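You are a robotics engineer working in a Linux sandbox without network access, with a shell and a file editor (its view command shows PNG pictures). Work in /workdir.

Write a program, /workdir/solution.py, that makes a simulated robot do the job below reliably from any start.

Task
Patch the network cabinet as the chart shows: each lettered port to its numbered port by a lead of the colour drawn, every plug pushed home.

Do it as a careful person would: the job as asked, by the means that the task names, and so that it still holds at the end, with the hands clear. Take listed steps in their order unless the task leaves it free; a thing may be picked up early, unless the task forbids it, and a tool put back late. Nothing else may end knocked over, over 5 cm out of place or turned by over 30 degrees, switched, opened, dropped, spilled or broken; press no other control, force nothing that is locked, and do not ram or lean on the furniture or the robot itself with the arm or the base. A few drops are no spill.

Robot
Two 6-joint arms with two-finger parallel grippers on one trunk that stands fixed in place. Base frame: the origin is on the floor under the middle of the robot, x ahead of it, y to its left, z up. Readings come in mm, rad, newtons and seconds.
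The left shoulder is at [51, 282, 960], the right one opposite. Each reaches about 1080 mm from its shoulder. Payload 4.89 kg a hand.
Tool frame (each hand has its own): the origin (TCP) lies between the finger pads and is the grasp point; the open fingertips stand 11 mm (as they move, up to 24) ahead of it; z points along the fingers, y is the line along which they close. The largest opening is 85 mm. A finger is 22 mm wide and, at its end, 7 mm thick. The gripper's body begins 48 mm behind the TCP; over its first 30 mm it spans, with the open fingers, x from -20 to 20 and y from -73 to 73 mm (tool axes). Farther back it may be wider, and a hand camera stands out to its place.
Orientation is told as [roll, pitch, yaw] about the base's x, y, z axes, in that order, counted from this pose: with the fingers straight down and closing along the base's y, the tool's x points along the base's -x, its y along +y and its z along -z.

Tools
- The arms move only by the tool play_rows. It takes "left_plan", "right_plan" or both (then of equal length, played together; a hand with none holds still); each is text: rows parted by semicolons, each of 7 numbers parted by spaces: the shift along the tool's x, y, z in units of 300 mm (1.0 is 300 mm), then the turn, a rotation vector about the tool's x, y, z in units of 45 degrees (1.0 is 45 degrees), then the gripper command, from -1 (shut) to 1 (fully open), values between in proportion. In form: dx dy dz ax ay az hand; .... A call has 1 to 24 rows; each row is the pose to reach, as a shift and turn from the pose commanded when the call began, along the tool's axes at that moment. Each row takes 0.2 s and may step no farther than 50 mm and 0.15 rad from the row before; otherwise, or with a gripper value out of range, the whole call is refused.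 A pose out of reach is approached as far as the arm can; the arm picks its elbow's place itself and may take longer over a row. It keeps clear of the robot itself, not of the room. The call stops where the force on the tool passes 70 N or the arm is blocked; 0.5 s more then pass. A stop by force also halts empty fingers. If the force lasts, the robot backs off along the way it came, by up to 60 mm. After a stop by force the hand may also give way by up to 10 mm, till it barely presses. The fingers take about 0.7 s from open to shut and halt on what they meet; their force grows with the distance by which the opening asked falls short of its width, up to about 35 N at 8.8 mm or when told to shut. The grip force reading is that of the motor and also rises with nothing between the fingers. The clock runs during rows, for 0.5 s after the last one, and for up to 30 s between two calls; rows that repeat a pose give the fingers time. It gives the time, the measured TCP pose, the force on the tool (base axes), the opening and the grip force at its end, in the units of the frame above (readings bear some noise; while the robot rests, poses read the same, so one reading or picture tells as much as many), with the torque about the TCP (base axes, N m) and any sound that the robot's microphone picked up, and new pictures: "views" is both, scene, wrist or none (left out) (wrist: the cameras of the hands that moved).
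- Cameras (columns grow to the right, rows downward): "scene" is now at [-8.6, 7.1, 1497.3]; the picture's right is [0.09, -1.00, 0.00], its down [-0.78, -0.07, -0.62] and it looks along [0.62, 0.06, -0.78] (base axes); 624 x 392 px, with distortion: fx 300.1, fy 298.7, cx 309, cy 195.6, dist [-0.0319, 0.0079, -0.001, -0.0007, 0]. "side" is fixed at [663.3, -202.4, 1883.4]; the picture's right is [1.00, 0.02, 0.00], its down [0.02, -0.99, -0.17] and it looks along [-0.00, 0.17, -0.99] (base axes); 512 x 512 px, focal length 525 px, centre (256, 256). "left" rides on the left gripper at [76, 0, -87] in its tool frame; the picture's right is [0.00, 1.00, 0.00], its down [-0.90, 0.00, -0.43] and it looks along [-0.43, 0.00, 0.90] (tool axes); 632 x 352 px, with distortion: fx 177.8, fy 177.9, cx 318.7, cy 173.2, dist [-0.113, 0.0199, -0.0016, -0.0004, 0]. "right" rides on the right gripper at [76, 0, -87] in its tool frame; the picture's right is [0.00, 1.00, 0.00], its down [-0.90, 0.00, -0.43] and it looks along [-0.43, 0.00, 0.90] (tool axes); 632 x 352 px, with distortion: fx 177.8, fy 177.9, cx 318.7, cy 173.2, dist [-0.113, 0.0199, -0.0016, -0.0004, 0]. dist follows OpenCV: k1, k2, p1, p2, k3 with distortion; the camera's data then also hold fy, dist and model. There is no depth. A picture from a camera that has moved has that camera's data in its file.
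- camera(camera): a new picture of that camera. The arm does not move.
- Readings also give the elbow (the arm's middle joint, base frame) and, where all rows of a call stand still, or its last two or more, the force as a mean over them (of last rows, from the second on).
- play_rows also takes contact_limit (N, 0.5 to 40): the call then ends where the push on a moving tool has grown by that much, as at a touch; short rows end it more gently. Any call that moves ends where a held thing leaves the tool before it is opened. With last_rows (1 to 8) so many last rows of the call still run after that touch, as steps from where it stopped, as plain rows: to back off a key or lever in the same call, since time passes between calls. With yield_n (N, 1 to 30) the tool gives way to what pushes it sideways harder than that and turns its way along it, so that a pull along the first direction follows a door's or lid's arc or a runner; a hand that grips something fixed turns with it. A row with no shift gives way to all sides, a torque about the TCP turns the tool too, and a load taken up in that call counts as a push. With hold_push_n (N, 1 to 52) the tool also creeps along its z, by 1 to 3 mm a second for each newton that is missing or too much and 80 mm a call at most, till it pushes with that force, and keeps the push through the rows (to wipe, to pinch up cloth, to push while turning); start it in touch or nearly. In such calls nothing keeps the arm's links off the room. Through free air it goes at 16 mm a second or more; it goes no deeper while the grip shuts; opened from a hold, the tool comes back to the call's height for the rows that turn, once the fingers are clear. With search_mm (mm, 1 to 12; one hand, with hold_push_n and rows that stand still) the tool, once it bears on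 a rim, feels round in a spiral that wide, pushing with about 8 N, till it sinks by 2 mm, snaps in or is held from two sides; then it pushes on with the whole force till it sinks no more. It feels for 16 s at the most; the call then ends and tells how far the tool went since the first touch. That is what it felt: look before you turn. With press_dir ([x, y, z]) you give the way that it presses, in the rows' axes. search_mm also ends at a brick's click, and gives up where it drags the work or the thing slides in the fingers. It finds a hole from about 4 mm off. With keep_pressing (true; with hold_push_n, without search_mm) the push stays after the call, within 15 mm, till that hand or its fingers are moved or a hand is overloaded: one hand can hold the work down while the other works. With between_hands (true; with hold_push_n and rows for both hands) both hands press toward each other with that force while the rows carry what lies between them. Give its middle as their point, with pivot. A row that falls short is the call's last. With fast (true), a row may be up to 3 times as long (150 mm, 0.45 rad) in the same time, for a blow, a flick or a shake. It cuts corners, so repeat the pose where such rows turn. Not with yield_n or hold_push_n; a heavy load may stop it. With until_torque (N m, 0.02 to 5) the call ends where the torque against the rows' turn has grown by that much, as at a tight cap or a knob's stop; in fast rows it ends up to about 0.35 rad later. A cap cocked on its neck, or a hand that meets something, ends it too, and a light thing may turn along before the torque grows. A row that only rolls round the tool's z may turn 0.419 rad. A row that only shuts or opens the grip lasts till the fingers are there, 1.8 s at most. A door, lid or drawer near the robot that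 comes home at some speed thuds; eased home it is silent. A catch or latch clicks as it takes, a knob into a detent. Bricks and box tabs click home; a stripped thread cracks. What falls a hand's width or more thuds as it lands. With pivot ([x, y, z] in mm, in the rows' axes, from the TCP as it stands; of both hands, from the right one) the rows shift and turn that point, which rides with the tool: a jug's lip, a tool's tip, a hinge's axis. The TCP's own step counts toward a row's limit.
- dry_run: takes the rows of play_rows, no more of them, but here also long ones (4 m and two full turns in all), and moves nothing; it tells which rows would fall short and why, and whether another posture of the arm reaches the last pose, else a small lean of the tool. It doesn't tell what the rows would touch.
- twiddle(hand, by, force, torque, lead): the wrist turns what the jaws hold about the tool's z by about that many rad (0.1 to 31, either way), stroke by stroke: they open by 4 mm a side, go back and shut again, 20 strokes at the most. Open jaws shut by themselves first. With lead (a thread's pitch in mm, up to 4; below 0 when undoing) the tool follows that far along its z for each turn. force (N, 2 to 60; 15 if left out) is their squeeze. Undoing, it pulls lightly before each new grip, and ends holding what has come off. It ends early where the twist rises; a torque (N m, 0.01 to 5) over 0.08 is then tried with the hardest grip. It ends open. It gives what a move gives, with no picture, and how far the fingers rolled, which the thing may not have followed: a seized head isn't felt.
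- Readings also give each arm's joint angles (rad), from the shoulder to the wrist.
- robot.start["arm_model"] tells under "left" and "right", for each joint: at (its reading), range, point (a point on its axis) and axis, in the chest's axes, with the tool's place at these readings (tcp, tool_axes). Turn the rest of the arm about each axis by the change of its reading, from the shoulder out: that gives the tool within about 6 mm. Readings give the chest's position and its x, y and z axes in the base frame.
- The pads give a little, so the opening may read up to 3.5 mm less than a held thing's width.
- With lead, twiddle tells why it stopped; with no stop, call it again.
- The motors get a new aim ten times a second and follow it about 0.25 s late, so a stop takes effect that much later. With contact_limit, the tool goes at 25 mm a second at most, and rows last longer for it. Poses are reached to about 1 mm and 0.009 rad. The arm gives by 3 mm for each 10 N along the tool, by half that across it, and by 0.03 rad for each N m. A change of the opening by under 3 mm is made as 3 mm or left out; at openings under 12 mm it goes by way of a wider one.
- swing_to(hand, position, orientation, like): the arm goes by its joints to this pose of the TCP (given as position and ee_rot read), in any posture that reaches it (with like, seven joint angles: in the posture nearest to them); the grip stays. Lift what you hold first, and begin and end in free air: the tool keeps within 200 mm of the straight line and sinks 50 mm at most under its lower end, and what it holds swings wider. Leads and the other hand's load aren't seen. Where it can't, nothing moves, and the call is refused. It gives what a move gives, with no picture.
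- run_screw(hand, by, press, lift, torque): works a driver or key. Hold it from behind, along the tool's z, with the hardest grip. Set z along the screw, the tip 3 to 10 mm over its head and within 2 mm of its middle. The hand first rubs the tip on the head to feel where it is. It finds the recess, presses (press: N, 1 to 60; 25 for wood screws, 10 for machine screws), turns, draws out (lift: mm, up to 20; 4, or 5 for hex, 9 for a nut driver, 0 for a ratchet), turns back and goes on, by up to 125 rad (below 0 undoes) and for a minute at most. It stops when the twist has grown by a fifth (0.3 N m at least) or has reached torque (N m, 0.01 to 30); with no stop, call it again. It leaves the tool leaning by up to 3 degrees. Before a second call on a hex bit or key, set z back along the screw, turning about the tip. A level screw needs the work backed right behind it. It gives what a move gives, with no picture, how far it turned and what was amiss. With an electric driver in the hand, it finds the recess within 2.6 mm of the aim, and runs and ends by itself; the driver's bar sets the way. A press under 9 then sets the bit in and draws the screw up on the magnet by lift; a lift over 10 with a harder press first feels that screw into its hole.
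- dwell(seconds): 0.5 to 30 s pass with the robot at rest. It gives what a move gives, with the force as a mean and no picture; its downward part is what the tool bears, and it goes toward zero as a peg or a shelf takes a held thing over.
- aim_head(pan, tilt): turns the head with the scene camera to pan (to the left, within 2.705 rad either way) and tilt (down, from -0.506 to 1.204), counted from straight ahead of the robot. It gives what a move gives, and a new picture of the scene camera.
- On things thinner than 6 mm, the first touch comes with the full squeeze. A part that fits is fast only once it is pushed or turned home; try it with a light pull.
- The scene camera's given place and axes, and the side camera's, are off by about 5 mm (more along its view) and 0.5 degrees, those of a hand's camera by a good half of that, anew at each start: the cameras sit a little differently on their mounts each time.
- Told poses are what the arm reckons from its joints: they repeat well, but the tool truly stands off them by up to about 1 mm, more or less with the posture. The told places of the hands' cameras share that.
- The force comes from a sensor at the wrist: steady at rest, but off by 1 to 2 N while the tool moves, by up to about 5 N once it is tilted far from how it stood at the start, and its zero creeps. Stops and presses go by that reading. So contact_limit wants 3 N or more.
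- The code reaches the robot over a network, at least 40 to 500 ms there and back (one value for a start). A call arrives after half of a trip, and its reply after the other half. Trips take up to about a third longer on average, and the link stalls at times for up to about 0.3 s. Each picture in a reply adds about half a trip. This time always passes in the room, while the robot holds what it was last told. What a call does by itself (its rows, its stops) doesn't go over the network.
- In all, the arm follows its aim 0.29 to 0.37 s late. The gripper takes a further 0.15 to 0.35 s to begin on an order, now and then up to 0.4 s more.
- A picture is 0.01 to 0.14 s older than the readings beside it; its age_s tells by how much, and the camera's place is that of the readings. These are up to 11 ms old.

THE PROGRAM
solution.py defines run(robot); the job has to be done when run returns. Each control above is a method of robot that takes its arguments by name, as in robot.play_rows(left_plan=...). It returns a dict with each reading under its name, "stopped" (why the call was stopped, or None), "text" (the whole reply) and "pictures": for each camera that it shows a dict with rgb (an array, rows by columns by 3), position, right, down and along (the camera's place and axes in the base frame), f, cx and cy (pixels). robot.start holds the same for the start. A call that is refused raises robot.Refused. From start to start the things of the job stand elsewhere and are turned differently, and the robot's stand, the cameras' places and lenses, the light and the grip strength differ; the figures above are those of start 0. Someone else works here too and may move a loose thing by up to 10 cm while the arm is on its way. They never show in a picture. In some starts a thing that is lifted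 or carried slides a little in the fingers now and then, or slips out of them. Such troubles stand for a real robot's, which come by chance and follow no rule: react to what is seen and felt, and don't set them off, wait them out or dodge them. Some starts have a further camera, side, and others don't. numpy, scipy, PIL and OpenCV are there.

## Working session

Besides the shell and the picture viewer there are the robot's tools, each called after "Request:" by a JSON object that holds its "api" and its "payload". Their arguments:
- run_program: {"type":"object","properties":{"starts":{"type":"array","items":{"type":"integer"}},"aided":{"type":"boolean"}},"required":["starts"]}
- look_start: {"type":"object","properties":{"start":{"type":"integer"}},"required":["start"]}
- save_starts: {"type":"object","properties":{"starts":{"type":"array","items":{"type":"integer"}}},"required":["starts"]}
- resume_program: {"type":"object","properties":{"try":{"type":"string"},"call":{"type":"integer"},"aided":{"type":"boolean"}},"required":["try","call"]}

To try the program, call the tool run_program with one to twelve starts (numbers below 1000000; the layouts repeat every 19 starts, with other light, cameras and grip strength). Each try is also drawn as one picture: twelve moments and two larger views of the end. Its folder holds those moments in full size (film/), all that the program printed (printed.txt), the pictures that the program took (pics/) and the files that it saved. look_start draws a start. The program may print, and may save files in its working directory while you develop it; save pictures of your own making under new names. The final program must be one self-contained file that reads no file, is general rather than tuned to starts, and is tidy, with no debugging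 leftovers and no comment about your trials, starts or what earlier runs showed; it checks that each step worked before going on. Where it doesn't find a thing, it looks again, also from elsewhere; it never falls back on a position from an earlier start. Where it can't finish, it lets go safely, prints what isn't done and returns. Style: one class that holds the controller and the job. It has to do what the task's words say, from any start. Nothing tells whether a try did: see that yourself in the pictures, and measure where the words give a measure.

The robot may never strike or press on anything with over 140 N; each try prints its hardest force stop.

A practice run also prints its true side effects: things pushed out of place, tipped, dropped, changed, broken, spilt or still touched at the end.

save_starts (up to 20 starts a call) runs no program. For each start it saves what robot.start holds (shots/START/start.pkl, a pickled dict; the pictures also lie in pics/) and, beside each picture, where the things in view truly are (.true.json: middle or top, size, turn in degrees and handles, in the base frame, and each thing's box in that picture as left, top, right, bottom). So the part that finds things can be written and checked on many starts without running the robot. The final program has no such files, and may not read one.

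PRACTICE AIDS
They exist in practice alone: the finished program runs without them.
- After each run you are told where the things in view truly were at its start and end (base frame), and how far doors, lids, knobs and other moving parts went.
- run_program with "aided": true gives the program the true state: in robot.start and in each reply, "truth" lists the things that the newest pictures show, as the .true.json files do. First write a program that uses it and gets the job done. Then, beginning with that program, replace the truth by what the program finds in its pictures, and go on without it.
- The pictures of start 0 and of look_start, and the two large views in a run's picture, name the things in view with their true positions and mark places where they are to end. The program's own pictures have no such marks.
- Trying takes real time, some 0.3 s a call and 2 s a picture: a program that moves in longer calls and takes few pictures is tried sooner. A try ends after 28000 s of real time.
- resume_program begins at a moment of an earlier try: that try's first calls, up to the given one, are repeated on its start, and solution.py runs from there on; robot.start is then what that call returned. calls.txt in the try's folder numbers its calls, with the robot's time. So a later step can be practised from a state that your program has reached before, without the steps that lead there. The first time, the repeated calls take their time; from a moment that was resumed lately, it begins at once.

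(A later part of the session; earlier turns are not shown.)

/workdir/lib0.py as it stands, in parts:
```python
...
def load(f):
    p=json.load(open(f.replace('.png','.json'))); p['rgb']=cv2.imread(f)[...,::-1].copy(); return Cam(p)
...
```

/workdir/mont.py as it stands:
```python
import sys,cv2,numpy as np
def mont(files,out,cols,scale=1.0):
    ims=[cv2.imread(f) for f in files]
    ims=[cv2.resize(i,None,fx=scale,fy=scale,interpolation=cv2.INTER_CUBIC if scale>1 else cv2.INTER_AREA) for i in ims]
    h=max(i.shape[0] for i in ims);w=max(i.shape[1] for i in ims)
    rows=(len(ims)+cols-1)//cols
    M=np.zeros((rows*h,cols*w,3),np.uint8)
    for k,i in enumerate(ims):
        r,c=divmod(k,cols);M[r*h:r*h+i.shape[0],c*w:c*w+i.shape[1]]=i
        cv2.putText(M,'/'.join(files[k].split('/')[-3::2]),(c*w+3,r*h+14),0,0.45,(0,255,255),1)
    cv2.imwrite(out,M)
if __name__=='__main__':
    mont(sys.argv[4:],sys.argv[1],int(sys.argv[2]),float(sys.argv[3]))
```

```bash
cd /workdir && cat src/p0_head.py src/p1_geom.py src/p5_plugs.py
```

```text
"""Patch a network cabinet as its chart shows.

The head camera reads the chart.  The right hand's camera finds the cabinet, its ports and the
leads, and the right hand plugs the leads in one by one, lower port first.  Lengths are in mm.
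"""
from itertools import combinations, product
from types import SimpleNamespace

import cv2
import numpy as np
from scipy import ndimage
from scipy.optimize import least_squares, linear_sum_assignment
from scipy.spatial.transform import Rotation

COLOURS = ("red", "green", "blue", "yellow")
RED, GREEN, BLUE, YELLOW = range(4)
TINT_RAMPS = ((0.22, 0.52), (0.12, 0.38), (0.08, 0.38), (0.30, 0.54))
LETTERS = "ABCDEFGH"
UP = np.array([0.0, 0.0, 1.0])
TOOL_DOWN = np.diag([-1.0, 1.0, -1.0])
USUAL_BENCH_HEIGHT = 745.0      # only seeds the search; the bench is then measured

# The cabinet's frame: origin on the bench under the middle of the lower face, x into the
# cabinet, y along the rows toward port 1, z up.  Ports 0-7 are numbered, 8-15 lettered.
PITCH = 30.0
PORTS = np.array([[back, (3.5 - column) * PITCH, height]
                  for back, height in ((0.0, 35.0), (65.0, 90.0)) for column in range(8)])
SWITCH_BOX = np.array([[0.0, -150.0, 0.0], [65.0, 150.0, 63.0]])
PANEL_BOX = np.array([[65.0, -155.0, 0.0], [160.0, 155.0, 123.0]])

# A plug's frame: origin in the middle of its coloured boot, x toward its pale nose, z up.
BOOT = np.array([[-12.0, -6.5, -5.6], [12.0, 6.5, 5.6]])
NOSE = np.array([[12.0, -5.9, -4.0], [25.0, 5.9, 4.0]])
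RELIEF = np.array([[x, r * np.cos(a), r * np.sin(a)] for x, r in ((-12, 4.8), (-26, 2.2))
                   for a in np.arange(8) * np.pi / 4])
PLUG_BOX = np.array([[-18.0, -7.0, -6.0], [25.0, 7.0, 6.0]])

# The right arm.  Its hand stands off the plane of its upper arm and forearm by the wrist's offset.
ARM_BASE = np.array([60.0, -420.0, 960.0])
UPPER_ARM, FOREARM, WRIST_OFFSET, WRIST_LENGTH, HAND_LENGTH = 425.0, 392.0, 134.0, 100.0, 242.0
WRIST_RADIUS, BODY_RADIUS = 54.0, 51.0
MAX_TWIST = 3.0

# The hand in the tool's frame.  The jaws are given as (depth, half thickness, half width).
FINGERTIP = 24.0
CAMERA_SEAT = np.array([76.0, 0.0, -87.0])
JAW_SHAPE = np.array([(-80, 20, 67), (-48, 20, 55), (-30, 15, 46), (-12, 11, 31), (5, 11, 23), (22, 11, 19)])
GRIP_PLACES = (-4, 6, -14, 19, -22, -46, -64, -85)      # along a plug; the first suits a port
SNUG, WIDE = 21.0, 85.0         # the fingers' openings round a plug and for looking

CARRY_HEIGHT = 420.0            # a lead that is held this high hangs clear of everything
LAYING_PATH = ((65, 0, CARRY_HEIGHT), (65, 0, 340), (50, 0, 290), (0, 0, 180), (0, 0, 60))
HOME_DEPTH = 13.5               # how deep a plug's tip goes into a port
SURVEY_SPOTS = ((-90, 270), (120, 270), (-100, 0), (-90, -230), (130, -210), (230, -120),
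                (200, 100), (20, 380), (-200, 150), (-200, -130), (20, -350))

# Where the chart's lines bend, from the letters' patches (0) to the legend's swatches (1).
LINE_TOP, LINE_FOOT = 0.085, 0.455


# ---------------------------------------------------------------- geometry and pictures

def turn(axis, angle):
    return Rotation.from_euler(axis, angle).as_matrix()


def wrap(angle):
    return (angle + np.pi) % (2 * np.pi) - np.pi


def heading_of(vector):
    return np.arctan2(vector[1], vector[0])


def ramp(value, low, high):
    return np.clip((value - low) / (high - low), 0.0, 1.0)


def grid(xs, ys, zs):
    return np.array(np.meshgrid(xs, ys, zs, indexing="ij"), float).reshape(3, -1).T


def corners(box):
    return grid(*box.T)


def in_base(frame, points):
    """Points of a frame (origin, axes) in the base frame."""
    return frame[0] + np.asarray(points, float) @ frame[1].T


def in_frame(frame, points):
    return (np.asarray(points, float) - frame[0]) @ frame[1]


def nudged(pose, change):
    """A pose shifted along, and then turned about, its own axes."""
    change = np.r_[change, np.zeros(3)]
    return in_base(pose, change[:3]), pose[1] @ cv2.Rodrigues(change[3:6])[0]


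def angle_between(one, other):
    return np.linalg.norm(cv2.Rodrigues(one[1].T @ other[1])[0])


def raised(pose, height):
    return pose[0] + height * UP, pose[1]


def backed_off(pose, distance):
    """A tool pose drawn back along the fingers till they are clear of a plug, and then raised."""
    return raised(nudged(pose, [0, 0, -15]), distance - 15)


def tool_axes(heading, lean=0.0, roll=0.0):
    """Fingers down, the camera looking along the heading, fingertips leaning that way and left."""
    return turn("ZXY", np.stack([heading, roll, -lean], -1)) @ TOOL_DOWN


def make_view(picture, mount=np.zeros(6)):
    """A picture with its camera model and soft colour masks; mount corrects the camera's seat."""
    u, _, vt = np.linalg.svd(np.array([picture[k] for k in ("right", "down", "along")], float))
    rgb = np.asarray(picture["rgb"], np.float32)
    r, g, b = np.moveaxis(rgb, 2, 0)
    level = rgb.max(2) + 10
    tints = np.array([r - np.maximum(g, b) - 0.5 * np.maximum(g - b, 0), g - np.maximum(r, b),
                      b - np.maximum(r, g), np.minimum(r, g) - b]) / level
    masks = np.array([ramp(tint, *limits) for tint, limits in zip(tints, TINT_RAMPS)])
    white = rgb.min(2)
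    pale = ramp(white / (cv2.medianBlur(white.astype(np.uint8), 45) + 5.0), 1.03, 1.25)
    view = SimpleNamespace(
        told=(np.array(picture["position"], float), u @ vt), rgb=rgb, tints=tints, masks=masks, pale=pale,
        K=np.array([[picture["f"], 0, picture["cx"]],
                    [0, picture.get("fy", picture["f"]), picture["cy"]], [0, 0, 1.0]]),
        dist=np.array(picture.get("dist", np.zeros(5)), float))
    return seated(view, mount)


def seated(view, mount):
    """The view with its camera shifted and turned by mount, in the camera's own axes."""
    position, axes = view.told
    view.position = position + mount[:3] @ axes
    view.axes = Rotation.from_rotvec(mount[3:]).as_matrix() @ axes
    return view


def project(view, points):
    local = (np.asarray(points, float) - view.position) @ view.axes.T
    depth = np.maximum(local[..., 2], 1e-3)
    x, y = np.clip(local[..., 0] / depth, -4, 4), np.clip(local[..., 1] / depth, -4, 4)
    k1, k2, p1, p2, k3 = view.dist
    r2 = x * x + y * y
    gain = np.maximum(1 + r2 * (k1 + r2 * (k2 + r2 * k3)), 0.5)
    column = x * gain + 2 * p1 * x * y + p2 * (r2 + 2 * x * x)
    row = y * gain + p1 * (r2 + 2 * y * y) + 2 * p2 * x * y
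    return np.stack([column, row], -1) * np.diag(view.K)[:2] + view.K[:2, 2]


def on_level(view, pixels, height):
    """Where the rays through the pixels meet a horizontal plane."""
    flat = cv2.undistortPointsIter(np.asarray(pixels, float).reshape(-1, 1, 2), view.K, view.dist,
                                   None, None, (cv2.TERM_CRITERIA_COUNT, 30, 0)).reshape(-1, 2)
    rays = np.c_[flat, np.ones(len(flat))] @ view.axes
    return view.position + rays * ((height - view.position[2]) / np.minimum(rays[:, 2:], -1e-3))


def sample(image, pixels, outside=0.0):
    return ndimage.map_coordinates(image, [pixels[..., 1], pixels[..., 0]], order=1, cval=outside)


def peaks(image, size, least):
    """Pixels (column, row) of the local maxima, the highest first."""
    rows, columns = np.nonzero((image >= ndimage.maximum_filter(image, size)) & (image > least))
    order = np.argsort(-image[rows, columns])
    return np.c_[columns, rows][order].astype(float)


def placed(points, origins, headings):
    """The points of a level model at each origin and heading: origins x headings x points x 3."""
    return origins[:, None, None] + np.einsum("hij,pj->hpi", turn("z", headings[:, None]), points)

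# ---------------------------------------------------------------- plugs and cables

def behind(view, cabinet, points, boxes=(SWITCH_BOX, PANEL_BOX)):
    """Which points are hidden by boxes of the cabinet's frame."""
    eye, points = in_frame(cabinet, view.position), in_frame(cabinet, points)
    hidden = np.zeros(points.shape[:-1], bool)
    for box in boxes:
        shares = np.array([(side - eye) / (points - eye + 1e-9) for side in box + [[-3], [3]]])
        hidden |= shares.min(0).max(-1) < np.minimum(shares.max(0).min(-1), 1)
    return hidden


def find_plugs(view, cabinet, colour):
    """The plugs of a colour that lie on the bench in a picture: a thick boot with a pale nose."""
    level = cabinet[0][2] + PLUG_BOX[1, 2]
    steps = np.arange(-330, 331, 2.0)
    floor = grid(view.position[0] + steps, view.position[1] + steps, [level + 2])
    mask, coloured = view.masks[colour], view.masks.max(0)
    thick = sample(mask, project(view, floor)) * ~behind(view, cabinet, floor)
    thick = cv2.GaussianBlur(thick.reshape(len(steps), -1), (0, 0), 2.0)
    headings = np.radians(np.arange(0, 360, 10.0))
    parts = (grid([-9, -3, 3, 8], [-4, 0, 4], [3]), grid([16, 19, 22], [-2.5, 2.5], [4]),
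             grid([-16, -20], [0], [1]), grid([-14, -4, 6, 16, 26], [-15, 15], [2]))
    plugs = []
    for column, row in peaks(thick, 7, 0.5).astype(int)[:40]:
        origins = floor[row * len(steps) + column] + grid(*[np.arange(-6, 7, 2.0)] * 2, [-2])
        boot, nose, relief, beside = (project(view, placed(part, origins, headings)) for part in parts)
        score = (sample(mask, boot).mean(-1) ** 2 * sample(view.pale * (1 - mask), nose).mean(-1) ** 0.5
                 * (0.5 + 0.5 * sample(mask, relief).mean(-1)) * (1 - sample(coloured, beside).mean(-1) ** 1.5))
        i, j = np.unravel_index(score.argmax(), score.shape)
        if score[i, j] > 0.35:
            plugs.append(SimpleNamespace(
                colour=colour, pose=(origins[i], turn("z", headings[j])), view=view, score=score[i, j],
                weight=score[i, j] * (view.position[2] - level) / np.sum((origins[i] - view.position) ** 2)))
    return distinct(plugs)


def distinct(plugs):
    """The plugs without repeats, each as it was best seen."""
    kept = []
    for plug in sorted(plugs, key=lambda plug: -plug.weight):
        if all(np.linalg.norm(other.pose[0] - plug.pose[0]) > 13 for other in kept):
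            kept.append(plug)
    return kept


def same_plug(one, other, within=10.0):
    return (one.colour == other.colour and np.linalg.norm(one.pose[0] - other.pose[0]) < within
            and one.pose[1][:, 0] @ other.pose[1][:, 0] > 0.85)


def confirmed(plugs):
    """Those of the plugs that lie at the same place in two pictures."""
    return distinct([plug for plug in plugs
                     if any(other.view is not plug.view and same_plug(plug, other) for other in plugs)])


def outside(view, pose, points, pixels):
    """How far each pixel lies outside the outline of a convex part of a plug."""
    outline = project(view, in_base(pose, points))
    outline = outline[cv2.convexHull(outline.astype(np.float32), returnPoints=False)[:, 0]]
    edges = np.roll(outline, -1, 0) - outline
    normals = edges[:, ::-1] * [1, -1] / (np.linalg.norm(edges, axis=1, keepdims=True) + 1e-9)
    return (pixels @ normals.T - (outline * normals).sum(1)).max(1)


def plug_layers(view, pose, pixels, blur):
    """How much of each pixel the parts of a plug and their tops cover."""
    boot, nose = corners(BOOT), corners(NOSE)
    parts = [[RELIEF], [boot, boot[1::2]], [nose, nose[1::2]]]
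    distances = abs(in_frame(pose, view.position)[0] - np.array([2 * BOOT[0, 0], 0, 2 * BOOT[1, 0]]))
    layers = np.empty((0, len(pixels)))
    for i in np.argsort(-distances):
        covers = [0.5 - 0.5 * np.tanh(outside(view, pose, points, pixels) / blur) for points in parts[i]]
        layers = np.vstack([layers * (1 - covers[0]), covers])
    return layers.T


def plug_window(view, colour, pose, margin):
    """The pixels round a plug, the pairs of them that are compared, and their colour steps."""
    outline = project(view, in_base(pose, corners(PLUG_BOX)))
    size = view.pale.shape[::-1]
    low = np.clip(outline.min(0) - margin, 0, size).astype(int)
    high = np.clip(outline.max(0) + margin + 1, 0, size).astype(int)
    pixels = grid(np.arange(low[0], high[0]), np.arange(low[1], high[1]), [0])[:, :2].astype(int)
    foreign = cv2.dilate(np.delete(view.masks, colour, 0).max(0), np.ones((3, 3)))
    pixels = pixels[(outside(view, pose, corners(PLUG_BOX), pixels) < margin)
                    & (foreign[pixels[:, 1], pixels[:, 0]] < 0.6)]
    index = np.full(np.add(size, 2), -1)
    index[tuple(pixels.T)] = np.arange(len(pixels))
    pairs = np.vstack([np.c_[np.arange(len(pixels)), index[tuple((pixels + step).T)]] for step in ((2, 0), (0, 2))])
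    pairs = pairs[pairs[:, 1] >= 0]
    rgb = view.rgb[pixels[:, 1], pixels[:, 0]]
    steps = rgb[pairs[:, 0]] - rgb[pairs[:, 1]]
    return view, pixels, pairs, steps / np.sqrt(np.sum(steps ** 2) / (steps.size + 1) + 1)


def fit_plug(views, colour, pose, freedom):
    """The pose, within about freedom of the given one, whose edges best fit the pictures."""
    def misses(x):
        parts = [x[:6] / np.array(freedom), x[6:]]
        for view, pixels, pairs, steps in windows:
            layers = plug_layers(view, nudged(pose, x), pixels, np.exp(x[6]))
            edges = layers[pairs[:, 0]] - layers[pairs[:, 1]]
            paints = np.linalg.solve(edges.T @ edges + 1e-2 * np.eye(edges.shape[1]), edges.T @ steps)
            parts.append((steps - edges @ paints).ravel())
        return np.concatenate(parts)

    x = np.r_[np.zeros(6), 0.7]
    for margin in (5, 2):
        windows = [plug_window(view, colour, nudged(pose, x), margin) for view in views]
        fit = least_squares(misses, x, loss="soft_l1", x_scale=[1, 1, 1, 0.05, 0.05, 0.05, 0.3], max_nfev=12, ftol=1e-4)
        x = fit.x
    return nudged(pose, x), np.mean(fit.fun[7:] ** 2) if len(fit.fun) > 100 else 1.0


def crowding(views, pose, grip):
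    """The share of the fingers' places beside a plug that cables or other plugs take up."""
    across = grip.opening / 2 + np.arange(0.5, 9, 2)
    fingers = grid(np.linspace(-12, 12, 13), np.r_[-across, across], [1])
    places = in_base(nudged(pose, [grip.along, 0, 0, 0, 0, grip.skew]), fingers)
    taken = np.ones(len(places))
    for view in views:
        pixels = project(view, places)
        other = outside(view, pose, corners(PLUG_BOX), pixels) > 1.0
        taken = np.minimum(taken, sample(cv2.dilate(view.masks.max(0), np.ones((2, 2))), pixels) * other)
    return taken.mean()


def follow_cable(view, cabinet, colour, start, ends):
    """Follow a cable from the plug at start.

    Gives how smoothly it runs on into each of the plugs in ends (0 is perfect, less is worse), and
    the side of the plug (1 left, -1 right) that it curls back on.
    """
    level = cabinet[0][2] + 4

    def tail(pose):
        near, far = on_level(view, project(view, in_base(pose, [[-14, 0, 0], [-24, 0, 0]])), level)
        return far, heading_of(far - near)

    tint = view.tints[colour]
    ridge = ramp(tint - cv2.medianBlur((tint * 100 + 128).astype(np.uint8), 31) / 100 + 1.28, 0.04, 0.25)
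    ridge = ridge * ramp(view.masks[colour] - np.delete(view.masks, colour, 0).max(0), -0.5, -0.1)
    place, first = tail(start)
    places, angles, scores = place[None], np.array([first]), np.zeros(1)
    tails = [tail(plug.pose) for plug in ends]
    arrivals = np.full(len(ends), -np.inf)
    bends = np.array([-0.45, -0.25, -0.1, 0, 0.1, 0.25, 0.45])
    for step in range(95):
        angles = (angles[:, None] + bends).ravel()
        places = np.repeat(places, len(bends), 0) + 4 * np.c_[np.cos(angles), np.sin(angles), 0 * angles]
        seen = np.where(behind(view, cabinet, places), 0.3, sample(ridge, project(view, places), 0.5))
        scores = (scores[:, None] - 3 * bends ** 2).ravel() + seen - 1
        order = np.argsort(-scores)
        cells = np.round(np.c_[places[:, :2] / 2.5, angles / 0.2]).astype(np.int64) @ [1 << 32, 1 << 16, 1]
        keep = order[np.sort(np.unique(cells[order], return_index=True)[1])[:1500]]
        places, angles, scores = places[keep], angles[keep], scores[keep]
        if step == 55:
            side = np.sign(first - angles[0])
        if step >= 55:
            for i, (place, angle) in enumerate(tails):
                miss = np.sum((places - place) ** 2, 1) / 16 + 4 * wrap(angles - angle - np.pi) ** 2
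                arrivals[i] = max(arrivals[i], np.max(scores - miss))
    return arrivals, side
```

```bash
cd /workdir && cat src/p6_arm.py src/p7_plan.py dev.py; for s in 72 53; do echo == $s; ./lg.sh 015 $s | head -32 | cut -c1-160; done
```

```text
# ---------------------------------------------------------------- the arm

def arm_posture(pose):
    """For one tool pose or many: the wrist's joints, the elbow's bend (0 if too far) and the hand's twist."""
    position, axes = pose
    last = position - HAND_LENGTH * axes[..., 2]
    x, y, _ = np.moveaxis(last - ARM_BASE, -1, 0)
    swing = np.arctan2(y, x) - np.arcsin(WRIST_OFFSET / np.maximum(np.hypot(x, y), WRIST_OFFSET))
    inward = np.stack([-np.sin(swing), np.cos(swing), 0 * swing], -1)
    outward = np.cross(axes[..., 2], inward)
    outward /= np.linalg.norm(outward, axis=-1, keepdims=True)
    middle = last - WRIST_LENGTH * outward
    first = middle - WRIST_OFFSET * inward
    span = np.linalg.norm(first - ARM_BASE, axis=-1)
    bend = np.arccos(np.clip((span ** 2 - UPPER_ARM ** 2 - FOREARM ** 2) / (2 * UPPER_ARM * FOREARM), -1, 1))
    twist = np.arctan2(-np.sum(outward * axes[..., 1], -1), -np.sum(outward * axes[..., 0], -1))
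    return SimpleNamespace(joints=np.array([first, middle, last]), swing=swing, bend=bend, twist=twist)


def reaches(pose, bend=0.2):
    """For one tool pose or many: whether the arm reaches it with its elbow still bent so far."""
    posture = arm_posture(pose)
    return (posture.bend >= bend) & (abs(posture.twist) <= MAX_TWIST)


def hand_outline():
    """Points on the outside of the nearly shut hand and its camera, in the tool's frame."""
    depths = np.linspace(JAW_SHAPE[0, 0], JAW_SHAPE[-1, 0], 13)
    sizes = np.array([np.interp(depths, JAW_SHAPE[:, 0], column) for column in JAW_SHAPE.T[[1, 2, 0]]]).T
    jaws = (sizes[:, None] * grid([-1, 1], np.linspace(-1, 1, 7), [1])).reshape(-1, 3)
    radius, angle, depth = grid([BODY_RADIUS], np.arange(20) * np.pi / 10, np.linspace(-190, -70, 9)).T
    body = np.c_[radius * np.cos(angle), radius * np.sin(angle), depth]
    return np.vstack([jaws, body, CAMERA_SEAT + grid([-20, 20], [-45, 0, 45], [0, -25])])


HAND_OUTLINE = hand_outline()


def gaps_to_cabinet(cabinet, points):
    local = in_frame(cabinet, points)
    return np.minimum(*(np.linalg.norm(local - np.clip(local, *box), axis=-1) for box in (SWITCH_BOX, PANEL_BOX)))


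def clearance(cabinet, pose):
    """For one tool pose or many: how far the hand and the wrist stay off the cabinet."""
    joints = arm_posture(pose).joints
    wrist = np.concatenate(np.linspace(joints[:-1], joints[1:], 7))
    hand = pose[0] + np.einsum("...ij,pj->p...i", pose[1], HAND_OUTLINE)
    return np.minimum(gaps_to_cabinet(cabinet, hand).min(0), gaps_to_cabinet(cabinet, wrist).min(0) - WRIST_RADIUS)


def tool_heading(pose):
    """The tool's heading, unwrapped so that it stays within the wrist's turning range."""
    posture = arm_posture(pose)
    rough = posture.swing + posture.twist
    return rough + wrap(heading_of(np.cross(pose[1][:, 1], UP)) - rough)


def between(start, end, share):
    """A pose on the way from one to another, turning the way that the wrist can."""
    first, last = tool_heading(start), tool_heading(end)
    near, far = turn("z", -first) @ start[1], turn("z", -last) @ end[1]
    lean = near @ cv2.Rodrigues(share * cv2.Rodrigues(near.T @ far)[0])[0]
    return start[0] + share * (end[0] - start[0]), turn("z", first + share * (last - first)) @ lean


def path_rows(waypoints, step):
    """Poses along the waypoints, each within a row's limits of the one before."""
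    poses = []
    for start, end in zip(waypoints, waypoints[1:]):
        swing = 10 * angle_between(start, between(start, end, 0.1))
        count = int(np.ceil(max(np.linalg.norm(end[0] - start[0]) / step, swing / 0.14, 1)))
        poses += [between(start, end, (i + 1) / count) for i in range(count)]
    return poses


def untwisted(pose, limit):
    """The pose, with the hand turned back so far that its twist keeps within a limit."""
    twist = arm_posture(pose).twist
    return nudged(pose, [0, 0, 0, 0, 0, twist - np.clip(twist, -limit, limit)])


def within_reach(pose, bend=0.35, pivot=None):
    """The pose, eased as far as reach demands: the wrist leans toward the shoulder, and then draws in."""
    pivot = pose[0] if pivot is None else pivot
    inward = (ARM_BASE - pivot) * [1, 1, 0]
    inward /= np.linalg.norm(inward)
    for amount in np.arange(0, 1.6, 0.05):
        lean = cv2.Rodrigues(min(amount, 0.6) * np.cross(UP, inward))[0]
        eased = pivot + lean @ (pose[0] - pivot) + 300 * max(amount - 0.6, 0) * inward, lean @ pose[1]
        if arm_posture(eased).bend >= bend:
            return untwisted(eased, MAX_TWIST)
    return pose


def route(start, end):
    """Waypoints within reach from one pose to another."""
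    count = len(path_rows([start, end], 40)) // 3 + 2
    return [within_reach(between(start, end, share)) for share in np.linspace(0, 1, count)]


def way_is_free(cabinet, start, end, margin):
    """Whether the straight way between two poses takes little turning, is within reach and clears the cabinet."""
    return abs(tool_heading(end) - tool_heading(start)) < 0.6 and all(
        reaches(pose, 0.1) and clearance(cabinet, pose) > margin for pose in [start] + path_rows([start, end], 15))


def plan_grip(cabinet, pose, along=GRIP_PLACES[0]):
    """The best grip so far along a plug at a pose, or None.  In a direct grip, it can go into a port."""
    skews, leans, rolls = grid(np.linspace(-1, 1, 9), np.linspace(-0.9, 0.75, 45), np.linspace(-0.3, 0.3, 13)).T
    axes = tool_axes(heading_of(pose[1][:, 0]) + skews, leans, rolls)
    by_cable = along < RELIEF[:, 0].min()
    middle = in_base(pose, [along, 0, 0])
    middle = middle + UP * max(cabinet[0][2] + 6 - middle[2], 0)
    sags = 11 * abs(np.sin(leans)) + 14 * abs(np.sin(rolls)) - (6.5 if by_cable else 5.3)
    positions = middle - axes[..., 2] * (FINGERTIP - sags / axes[:, 2, 2])[:, None]
    slants = leans - np.arcsin(pose[1][2, 0])
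    direct = (abs(skews) < 0.1) & (abs(rolls) < 0.11) & (slants > -0.03) & (slants < 0.4)
    costs = (abs(skews) * (0.5 if by_cable else 1) + 0.7 * abs(slants - 0.15) + 3 * abs(rolls) + 0.6 * ~direct
             + 0.2 * ramp(arm_posture((positions, axes)).bend, 0.3, 0.2))
    allowed = np.flatnonzero(reaches((positions, axes)) & (abs(rolls) < 0.11 if by_cable else abs(skews) < 0.6))
    for batch in np.array_split(allowed[np.argsort(costs[allowed])], len(allowed) // 40 + 1):
        for i in batch[clearance(cabinet, (positions[batch], axes[batch])) > 4 + 6 * abs(skews[batch])]:
            return SimpleNamespace(pose=(positions[i], axes[i]), along=along, skew=skews[i], cost=costs[i],
                                   opening=SNUG + 26 * abs(skews[i]), direct=direct[i] and along == GRIP_PLACES[0])
    return None


# ---------------------------------------------------------------- the order of work

def in_zone(place, link, margin=0.0):
    """Whether a place of the cabinet's frame lies where a link's loop and its free plug come to lie."""
    beside = (place[1] - PORTS[link.lower, 1]) * link.side
    return -135 - margin < place[0] < 15 + margin and -60 - margin < beside < 150 + margin


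def leeway(place, links):
    """About how many of the links can be made before a plug at a place is in the way."""
    first = next((count for count, link in enumerate(links) if in_zone(place, link, 15)), len(links))
    return 4 * np.sqrt(first) + np.linalg.norm(place - PORTS[links[0].lower] + [70, 0, 0]) / 400


def plan_links(chart, plugs):
    """Order the links so that the filled ports form one growing block, with few leads in its way.

    The plugs are (colour, place).  A link's side is that of its lower port on which no loops stand.
    """
    def ordered(sides):
        numbers = [sides[1:].count(1)]
        for side in sides[1:]:
            numbers.append(min(numbers) - 1 if side > 0 else max(numbers) + 1)
        return [SimpleNamespace(lower=number, upper=8 + letter, colour=colour, side=side, landings=0)
                for wanted, side in zip(numbers, sides) for letter, number, colour in chart if number == wanted]

    def clutter(links):
        left, total = list(range(len(plugs))), 0.0
        for count, link in enumerate(links):
            used = sorted((i for i in left if plugs[i][0] == link.colour),
                          key=lambda i: leeway(plugs[i][1], links[count:]))[:2]
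            blocking = [i for i in left if i not in used and in_zone(plugs[i][1], link)]
            left = [i for i in left if i not in used + blocking]
            total += (len(blocking) * (1 + 8 / (1 + count ** 2)) + 0.2 * (link.side > 0)
                      + 0.3 * sum(in_zone(plugs[i][1], link, 25) for i in left))
        return total

    return min(map(ordered, product((-1, 1), repeat=len(chart))), key=clutter)
import pickle
np.set_printoptions(precision=2,suppress=True,linewidth=250,legacy='1.25')
_L=[]; _N={}
def log(*a):
    if not _L: _L.append(open('log.txt','w'))
    print(*a,file=_L[0],flush=True)
def dump(f,x): pickle.dump(x,open(f,'wb'))
def picname(c='right'):
    _N[c]=_N.get(c,0)+1; return f'#{_N[c]}'
== 72
 pic #1 [-66. 0. 111.]
 pic #2 [-73. -17. 101.]
 pic #3 [-58. -0. 96.]
 pic #4 [-74. 17. 100.]
cabinet (array([ 3.64, -7.59, -2.44]), 0.002, array([-0.9 , -0.04, -0.67]))
 pic #5 [ -8. -134. 213.]
LOWER 0
 pic #6 [-134. -187. 111.]
 pic #7 [ -79. -128. 86.]
 fit [ -84.2 -120.9 6.1] [-0.01 -0. 2.38] 0.28
 grip 13.9 along -4 skew 0.0 [-4. 0. 21.1] 0.15 True short -0.0 crowd 0.0
 F 238 [-0. -1. -1.] 
 pic #8 [ -16. -170. 238.]
 F 246 [-1. -0. -2.] 
 F 254 [-0. -0. -2.] 
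 F 262 [-0. 0. -5.] 
 F 270 [ 1. 1. -9.] 
 pic #9 [ -17. -169. 267.]
 F 278 [ 1. 1. -9.] 
 F 286 [ 1. 1. -13.] 
 F 294 [ 0. 1. -11.] 
 F 302 [ 1. 1. -11.] 
 pic #10 [ -18. -166. 285.]
 F 310 [ 0. 1. -10.] 
 !! stop None at [ -19. -165. 295.] off [ -6. -3. -23.] 99.0
 F 318 [ 0. 0. -10.] 
 !! stop None at [ -19. -164. 297.] off [ -6. -3. -29.] 100.0
 F 326 [ 0. 0. -10.] 
 !! stop None at [ -19. -163. 299.] off [ -7. -4. -35.] 101.0
 F 334 [ 1. 0. -11.] 
 pic #11 [ -19. -163. 299.]
 !! stop None at [ -20. -163. 302.] off [ -8. -4. -40.] 102.5
== 53
 pic #1 [-66. 0. 111.]
 pic #2 [-74. -17. 101.]
 pic #3 [-58. 0. 96.]
 pic #4 [-74. 17. 100.]
cabinet (array([ 0.37, -5.76, -5.64]), 0.004, array([-2.36, -0.19, -3. ]))
 pic #5 [ -7. -134. 213.]
LOWER 1
 pic #6 [-103. -154. 110.]
 pic #7 [-47. -97. 86.]
 fit [-52.7 -89.3 6.7] [-0.01 -0. 2.39] 0.24
 !! stop F at [-50. -94. 27.] off [0. 0. 1.] 42.3
 grip 14.0 along -4 skew 0.0 [-4.3 0. 21.5] 0.04 True short 1.5 crowd 0.0
 !! stop F at [-48. -95. 43.] off [-54. 9. -47.] 45.4
 F 98 [ 0. 1. -0.] 
 pic #8 [ -42. -169. 99.]
 F 106 [-0. 0. -1.] 
 F 114 [-0. 0. -1.] 
 F 122 [-0. 1. -0.] 
 F 130 [0. 0. 0.] 
 pic #9 [ -15. -170. 130.]
 F 138 [ 0. 1. -0.] 
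 F 146 [ 0. 1. -1.] 
 F 154 [ 0. 0. -0.] 
 F 162 [-0. 0. -1.] 
 pic #10 [ -15. -170. 162.]
 F 170 [ 0. 0. -0.] 
 F 178 [ 0. 0. -0.] 
 F 186 [-0. 1. -1.] 
 F 194 [ 0. -0. -0.] 
 pic #11 [ -15. -170. 194.]
 F 202 [ 0. 0. -0.] 
 F 210 [-0. 0. 0.] 
```

```bash
cd /workdir && ls runs | tail -8; ls runs/*015*72* 2>/dev/null | head -20; cat lg.sh; cat pm.py; cat sm.py
```

```text
014_start65
014_start66
014_start72
014_start75
015_start15
015_start34
015_start53
015_start72
cab.pkl
calls.txt
film
film.png
log.txt
pics
printed.txt
solution.py
#!/bin/bash
# lg.sh run start [pattern-to-drop]
grep -v "${3:-^chart}" /workdir/runs/$1_start$2/log.txt | sed "s/the force on the tool changed by as much as was/F/; s/  */ /g" | cut -c1-${W:-170}
# pm.py cols scale run:n,n,n run:n ... -> /tmp/m.png (n = '#n' of the log, right camera)
import sys,glob; from mont import mont
fs=[]
for a in sys.argv[3:]:
    r,ns=a.split(':'); d=glob.glob('runs/'+r.replace('_','_start'))[0]; L=sorted(glob.glob(d+'/pics/*right.png'),key=lambda f:int(f.split('/')[-1].split('_')[0]))
    fs+=[L[int(n)] for n in ns.split(',')]
mont(fs,'/tmp/m.png',int(sys.argv[1]),float(sys.argv[2]))
# one-line-per-run summary
import sys,glob,re
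for d in sorted(glob.glob(f'runs/{sys.argv[1]}_start*'),key=lambda d:int(d.split('start')[1])):
    try: L=open(d+'/log.txt').read().split('\n')
    except: continue
    seq=[]
    for l in L:
        if l.startswith('LOWER'): seq.append(' L'+l.split()[1])
        elif l.startswith('PARK'): seq.append('P')
        elif l.startswith('  stage'): seq.append('g')
        elif l.startswith('UPPER'): seq.append('u')
        elif '!! stop' in l and 'sank' not in l: seq.append('D' if 'left the tool' in l else 'X' if 'passed its limit' in l else '!' if 'force on the tool' in l else 'R')
        elif 'search' in l: seq.append('s')
        elif 'not there' in l: seq.append('?')
        elif l.startswith('survey'): seq.append('V')
        elif l.startswith('cabinet'): seq.append('C')
        elif 'heard' in l: seq.append('h')
    F=[max(float(x.split(':')[1]) for x in l.split('[')[0].split()[1:]) for l in L if l.startswith('  push') and ':' in l]
    print(d.split('start')[1],''.join(seq),'Fmax',max(F,default=0),open(d+'/printed.txt').read().strip().replace('\n',' ')[-60:])
```

View /workdir/runs/015_start72/film.png

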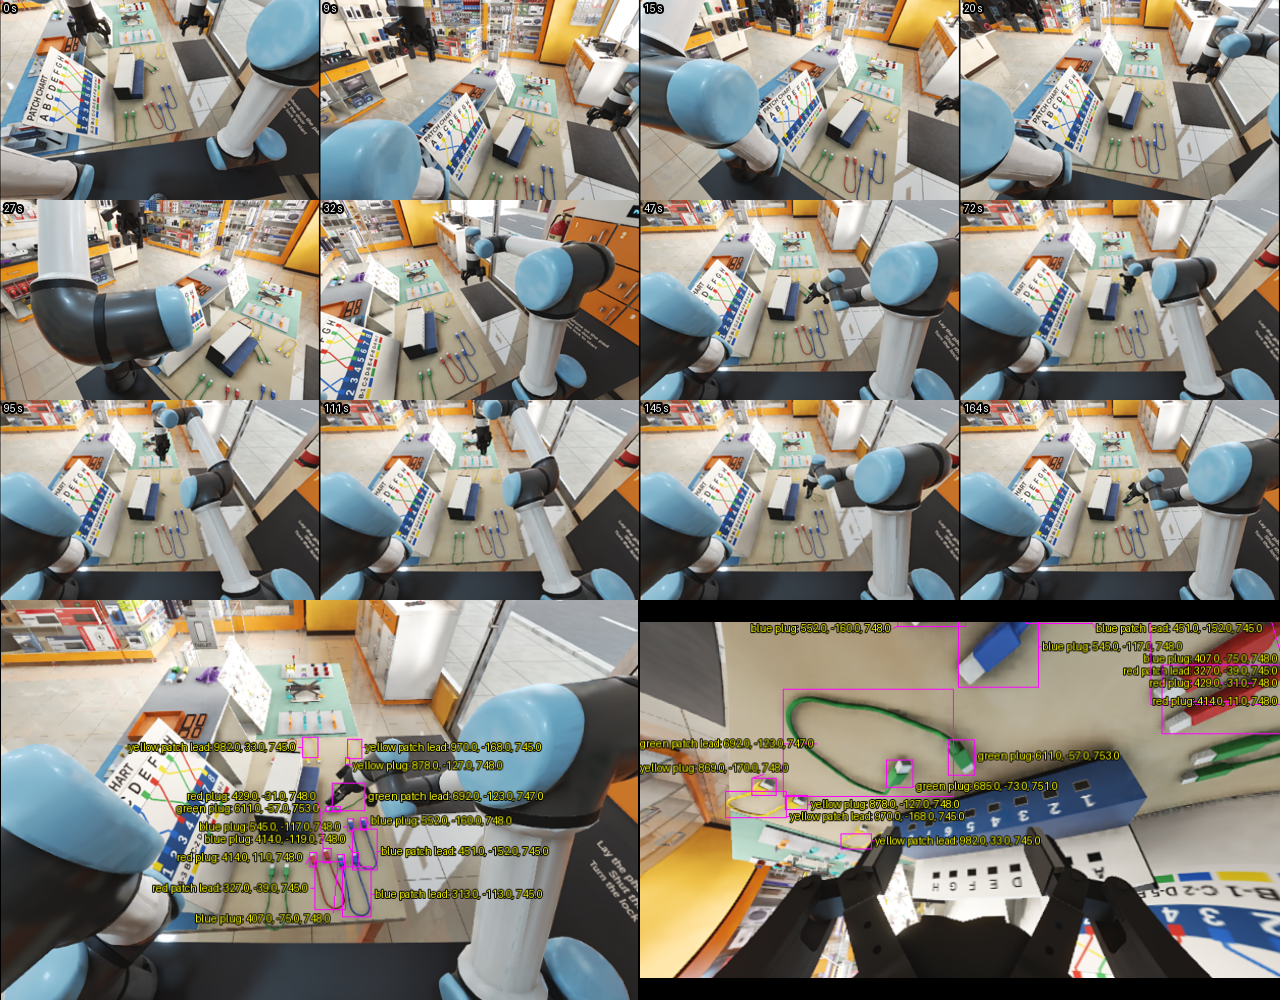

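```bash
cd /workdir && grep -h "^chart" runs/015_start72/log.txt; grep -c . runs/015_start72/calls.txt; head -20 runs/015_start72/calls.txt | cut -c1-200; for d in runs/013_start*; do echo $d $(grep "^chart" $d/log.txt | tail -1); done
```

```text
chart #1 [340, 430, 1380] 0.6 False True
chart #2 [340, 430, 1380] 0.8 False True
chart #3 [340, 430, 1380] 0.45 False True
chart #4 [340, 430, 1380] 0.2 False True
chart #5 [340, 430, 1380] -0.4 False True
chart #6 [420, 420, 1350] 0.6 False True
chart #7 [420, 420, 1350] 0.8 False True
chart #8 [420, 420, 1350] 0.45 False True
chart #9 [420, 420, 1350] 0.2 False True
chart #10 [420, 420, 1350] -0.4 False True
chart #11 [280, 520, 1380] 0.6 False True
chart #12 [280, 520, 1380] 0.8 False True
chart #13 [280, 520, 1380] 0.45 False True
chart #14 [280, 520, 1380] 0.2 False True
chart #15 [280, 520, 1380] -0.4 False True
93
1 1.4 s play_rows
2 3.7 s play_rows
3 5.4 s aim_head
4 7.0 s aim_head
5 8.6 s aim_head
6 10.2 s aim_head
7 12.0 s aim_head
8 13.4 s play_rows
9 15.3 s aim_head
10 16.8 s aim_head
11 18.5 s aim_head
12 20.0 s aim_head
13 21.9 s aim_head
14 23.6 s play_rows
15 25.6 s aim_head
16 27.1 s aim_head
17 28.7 s aim_head
18 30.3 s aim_head
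19 32.1 s aim_head
20 37.0 s play_rows
runs/013_start57 chart #1 [340, 430, 1380] 0.6 True True
runs/013_start59 chart #1 [340, 430, 1380] 0.6 True True
runs/013_start61 chart #1 [340, 430, 1380] 0.6 True True
runs/013_start62 chart #2 [340, 430, 1380] 0.8 True False
runs/013_start63 chart #1 [340, 430, 1380] 0.6 True True
runs/013_start65 chart #3 [340, 430, 1380] 0.45 True True
runs/013_start66 chart #1 [340, 430, 1380] 0.6 True True
runs/013_start68 chart #2 [340, 430, 1380] 0.8 True False
runs/013_start71 chart #1 [340, 430, 1380] 0.6 True True
runs/013_start72 chart #15 [280, 520, 1380] -0.4 False True
runs/013_start73 chart #1 [340, 430, 1380] 0.6 True True
runs/013_start75 chart #2 [340, 430, 1380] 0.8 True False
```

```bash
cd /workdir && ls shots | tr '\n' ' '; cat > t22.py <<'E'
import pickle,json,glob,numpy as np
np.set_printoptions(precision=2,suppress=True,linewidth=200)
for s in sorted(map(int,[d.split('/')[1] for d in glob.glob('shots/*')])):
    r=pickle.load(open(f'shots/{s}/start.pkl','rb'))
    ch=None
    for f in glob.glob(f'shots/{s}/**/*.true.json',recursive=True):
        t=json.load(open(f))
        for o in (t if isinstance(t,list) else t.get('things',t)):
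            if isinstance(o,dict) and 'chart' in o.get('name',''): ch=o
    print(s,np.round(r['left_position']),np.array(r['left_joint angles']),np.round(r['left_elbow']),np.round(r['right_elbow']), ch and {k:v for k,v in ch.items() if k not in('name','box')})
E
python3 t22.py | cut -c1-260
```

```text
0 1 10 11 12 13 14 15 16 17 18 2 3 4 5 6 7 8 9 0 [ 545.  256. 1084.] [0.06 0.02 0.   1.71 1.72 1.57 0.06] [  66.  413. 1385.] [  94. -409. 1384.] None
1 [ 483.  284. 1141.] [ 0.01 -0.16  0.    1.72  1.56  1.57  0.01] [  -8.  413. 1380.] [  39. -415. 1385.] None
2 [ 521.  206. 1107.] [0.17 0.   0.   1.66 1.66 1.57 0.17] [  59.  413. 1385.] [ 167. -412. 1371.] None
3 [ 559.  254. 1047.] [0.06 0.07 0.   1.75 1.82 1.57 0.06] [  88.  411. 1384.] [  79. -408. 1384.] None
4 [ 520.  208. 1107.] [ 0.16 -0.01  0.    1.67  1.66  1.57  0.16] [  57.  413. 1385.] [ 117. -415. 1381.] None
5 [ 548.  243. 1056.] [0.09 0.04 0.   1.75 1.79 1.57 0.09] [  79.  411. 1385.] [ 165. -416. 1372.] None
6 [ 517.  218. 1143.] [ 0.14 -0.03  0.    1.6   1.57  1.57  0.14] [  47.  415. 1385.] [ 194. -435. 1363.] None
7 [ 556.  246. 1142.] [0.08 0.04 0.   1.54 1.57 1.57 0.08] [  75.  412. 1385.] [  33. -416. 1384.] None
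8 [ 578.  292. 1143.] [-0.01  0.06  0.    1.51  1.57  1.57 -0.01] [  85.  413. 1384.] [ 106. -400. 1382.] None
9 [ 488.  276. 1145.] [ 0.02 -0.14  0.    1.7   1.55  1.57  0.03] [   0.  414. 1381.] [ 126. -403. 1380.] None
10 [ 532.  179. 1062.] [0.22 0.07 0.   1.71 1.78 1.57 0.22] [  86.  407. 1384.] [ 108. -411. 1382.] None
11 [ 564.  233. 1154.] [0.1  0.07 0.   1.47 1.54 1.57 0.1 ] [  88.  410. 1384.] [  95. -418. 1384.] None
12 [ 609.  200. 1081.] [0.15 0.21 0.   1.5  1.71 1.57 0.15] [ 145.  400. 1376.] [ 173. -429. 1370.] None
13 [ 598.  246. 1148.] [0.07 0.13 0.   1.41 1.55 1.57 0.07] [ 116.  409. 1381.] [ 113. -403. 1381.] None
14 [ 549.  113. 1077.] [0.33 0.18 0.   1.55 1.72 1.57 0.33] [ 128.  390. 1378.] [ 111. -420. 1382.] None
15 [ 606.  273. 1151.] [0.02 0.14 0.   1.41 1.54 1.57 0.02] [ 117.  412. 1381.] [ 167. -412. 1371.] None
16 [ 633.  294. 1054.] [-0.02  0.21  0.    1.57  1.77  1.57 -0.02] [ 148.  414. 1376.] [  60. -413. 1385.] None
17 [ 540.  152. 1045.] [0.26 0.12 0.   1.69 1.81 1.57 0.26] [ 109.  400. 1382.] [  44. -415. 1385.] None
18 [ 344.  181. 1115.] [ 0.33 -0.35  0.    1.93  1.58  1.57  0.33] [ -81.  461. 1359.] [  34. -416. 1384.] None
```

```bash
cd /workdir && ls runs/015_start72/pics | head -30; python3 - <<'E'
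import glob,sys
from mont import mont
L=sorted(glob.glob('runs/015_start72/pics/*scene.png'))
mont([L[i] for i in (0,1,4,6,11,14)],'/tmp/m.png',2,1.0)
E
```

```text
000_left.json
000_left.png
000_right.json
000_right.png
000_scene.json
000_scene.png
000_side.json
000_side.png
003_scene.json
003_scene.png
004_scene.json
004_scene.png
005_scene.json
005_scene.png
006_scene.json
006_scene.png
007_scene.json
007_scene.png
009_scene.json
009_scene.png
010_scene.json
010_scene.png
011_scene.json
011_scene.png
012_scene.json
012_scene.png
013_scene.json
013_scene.png
015_scene.json
015_scene.png
```

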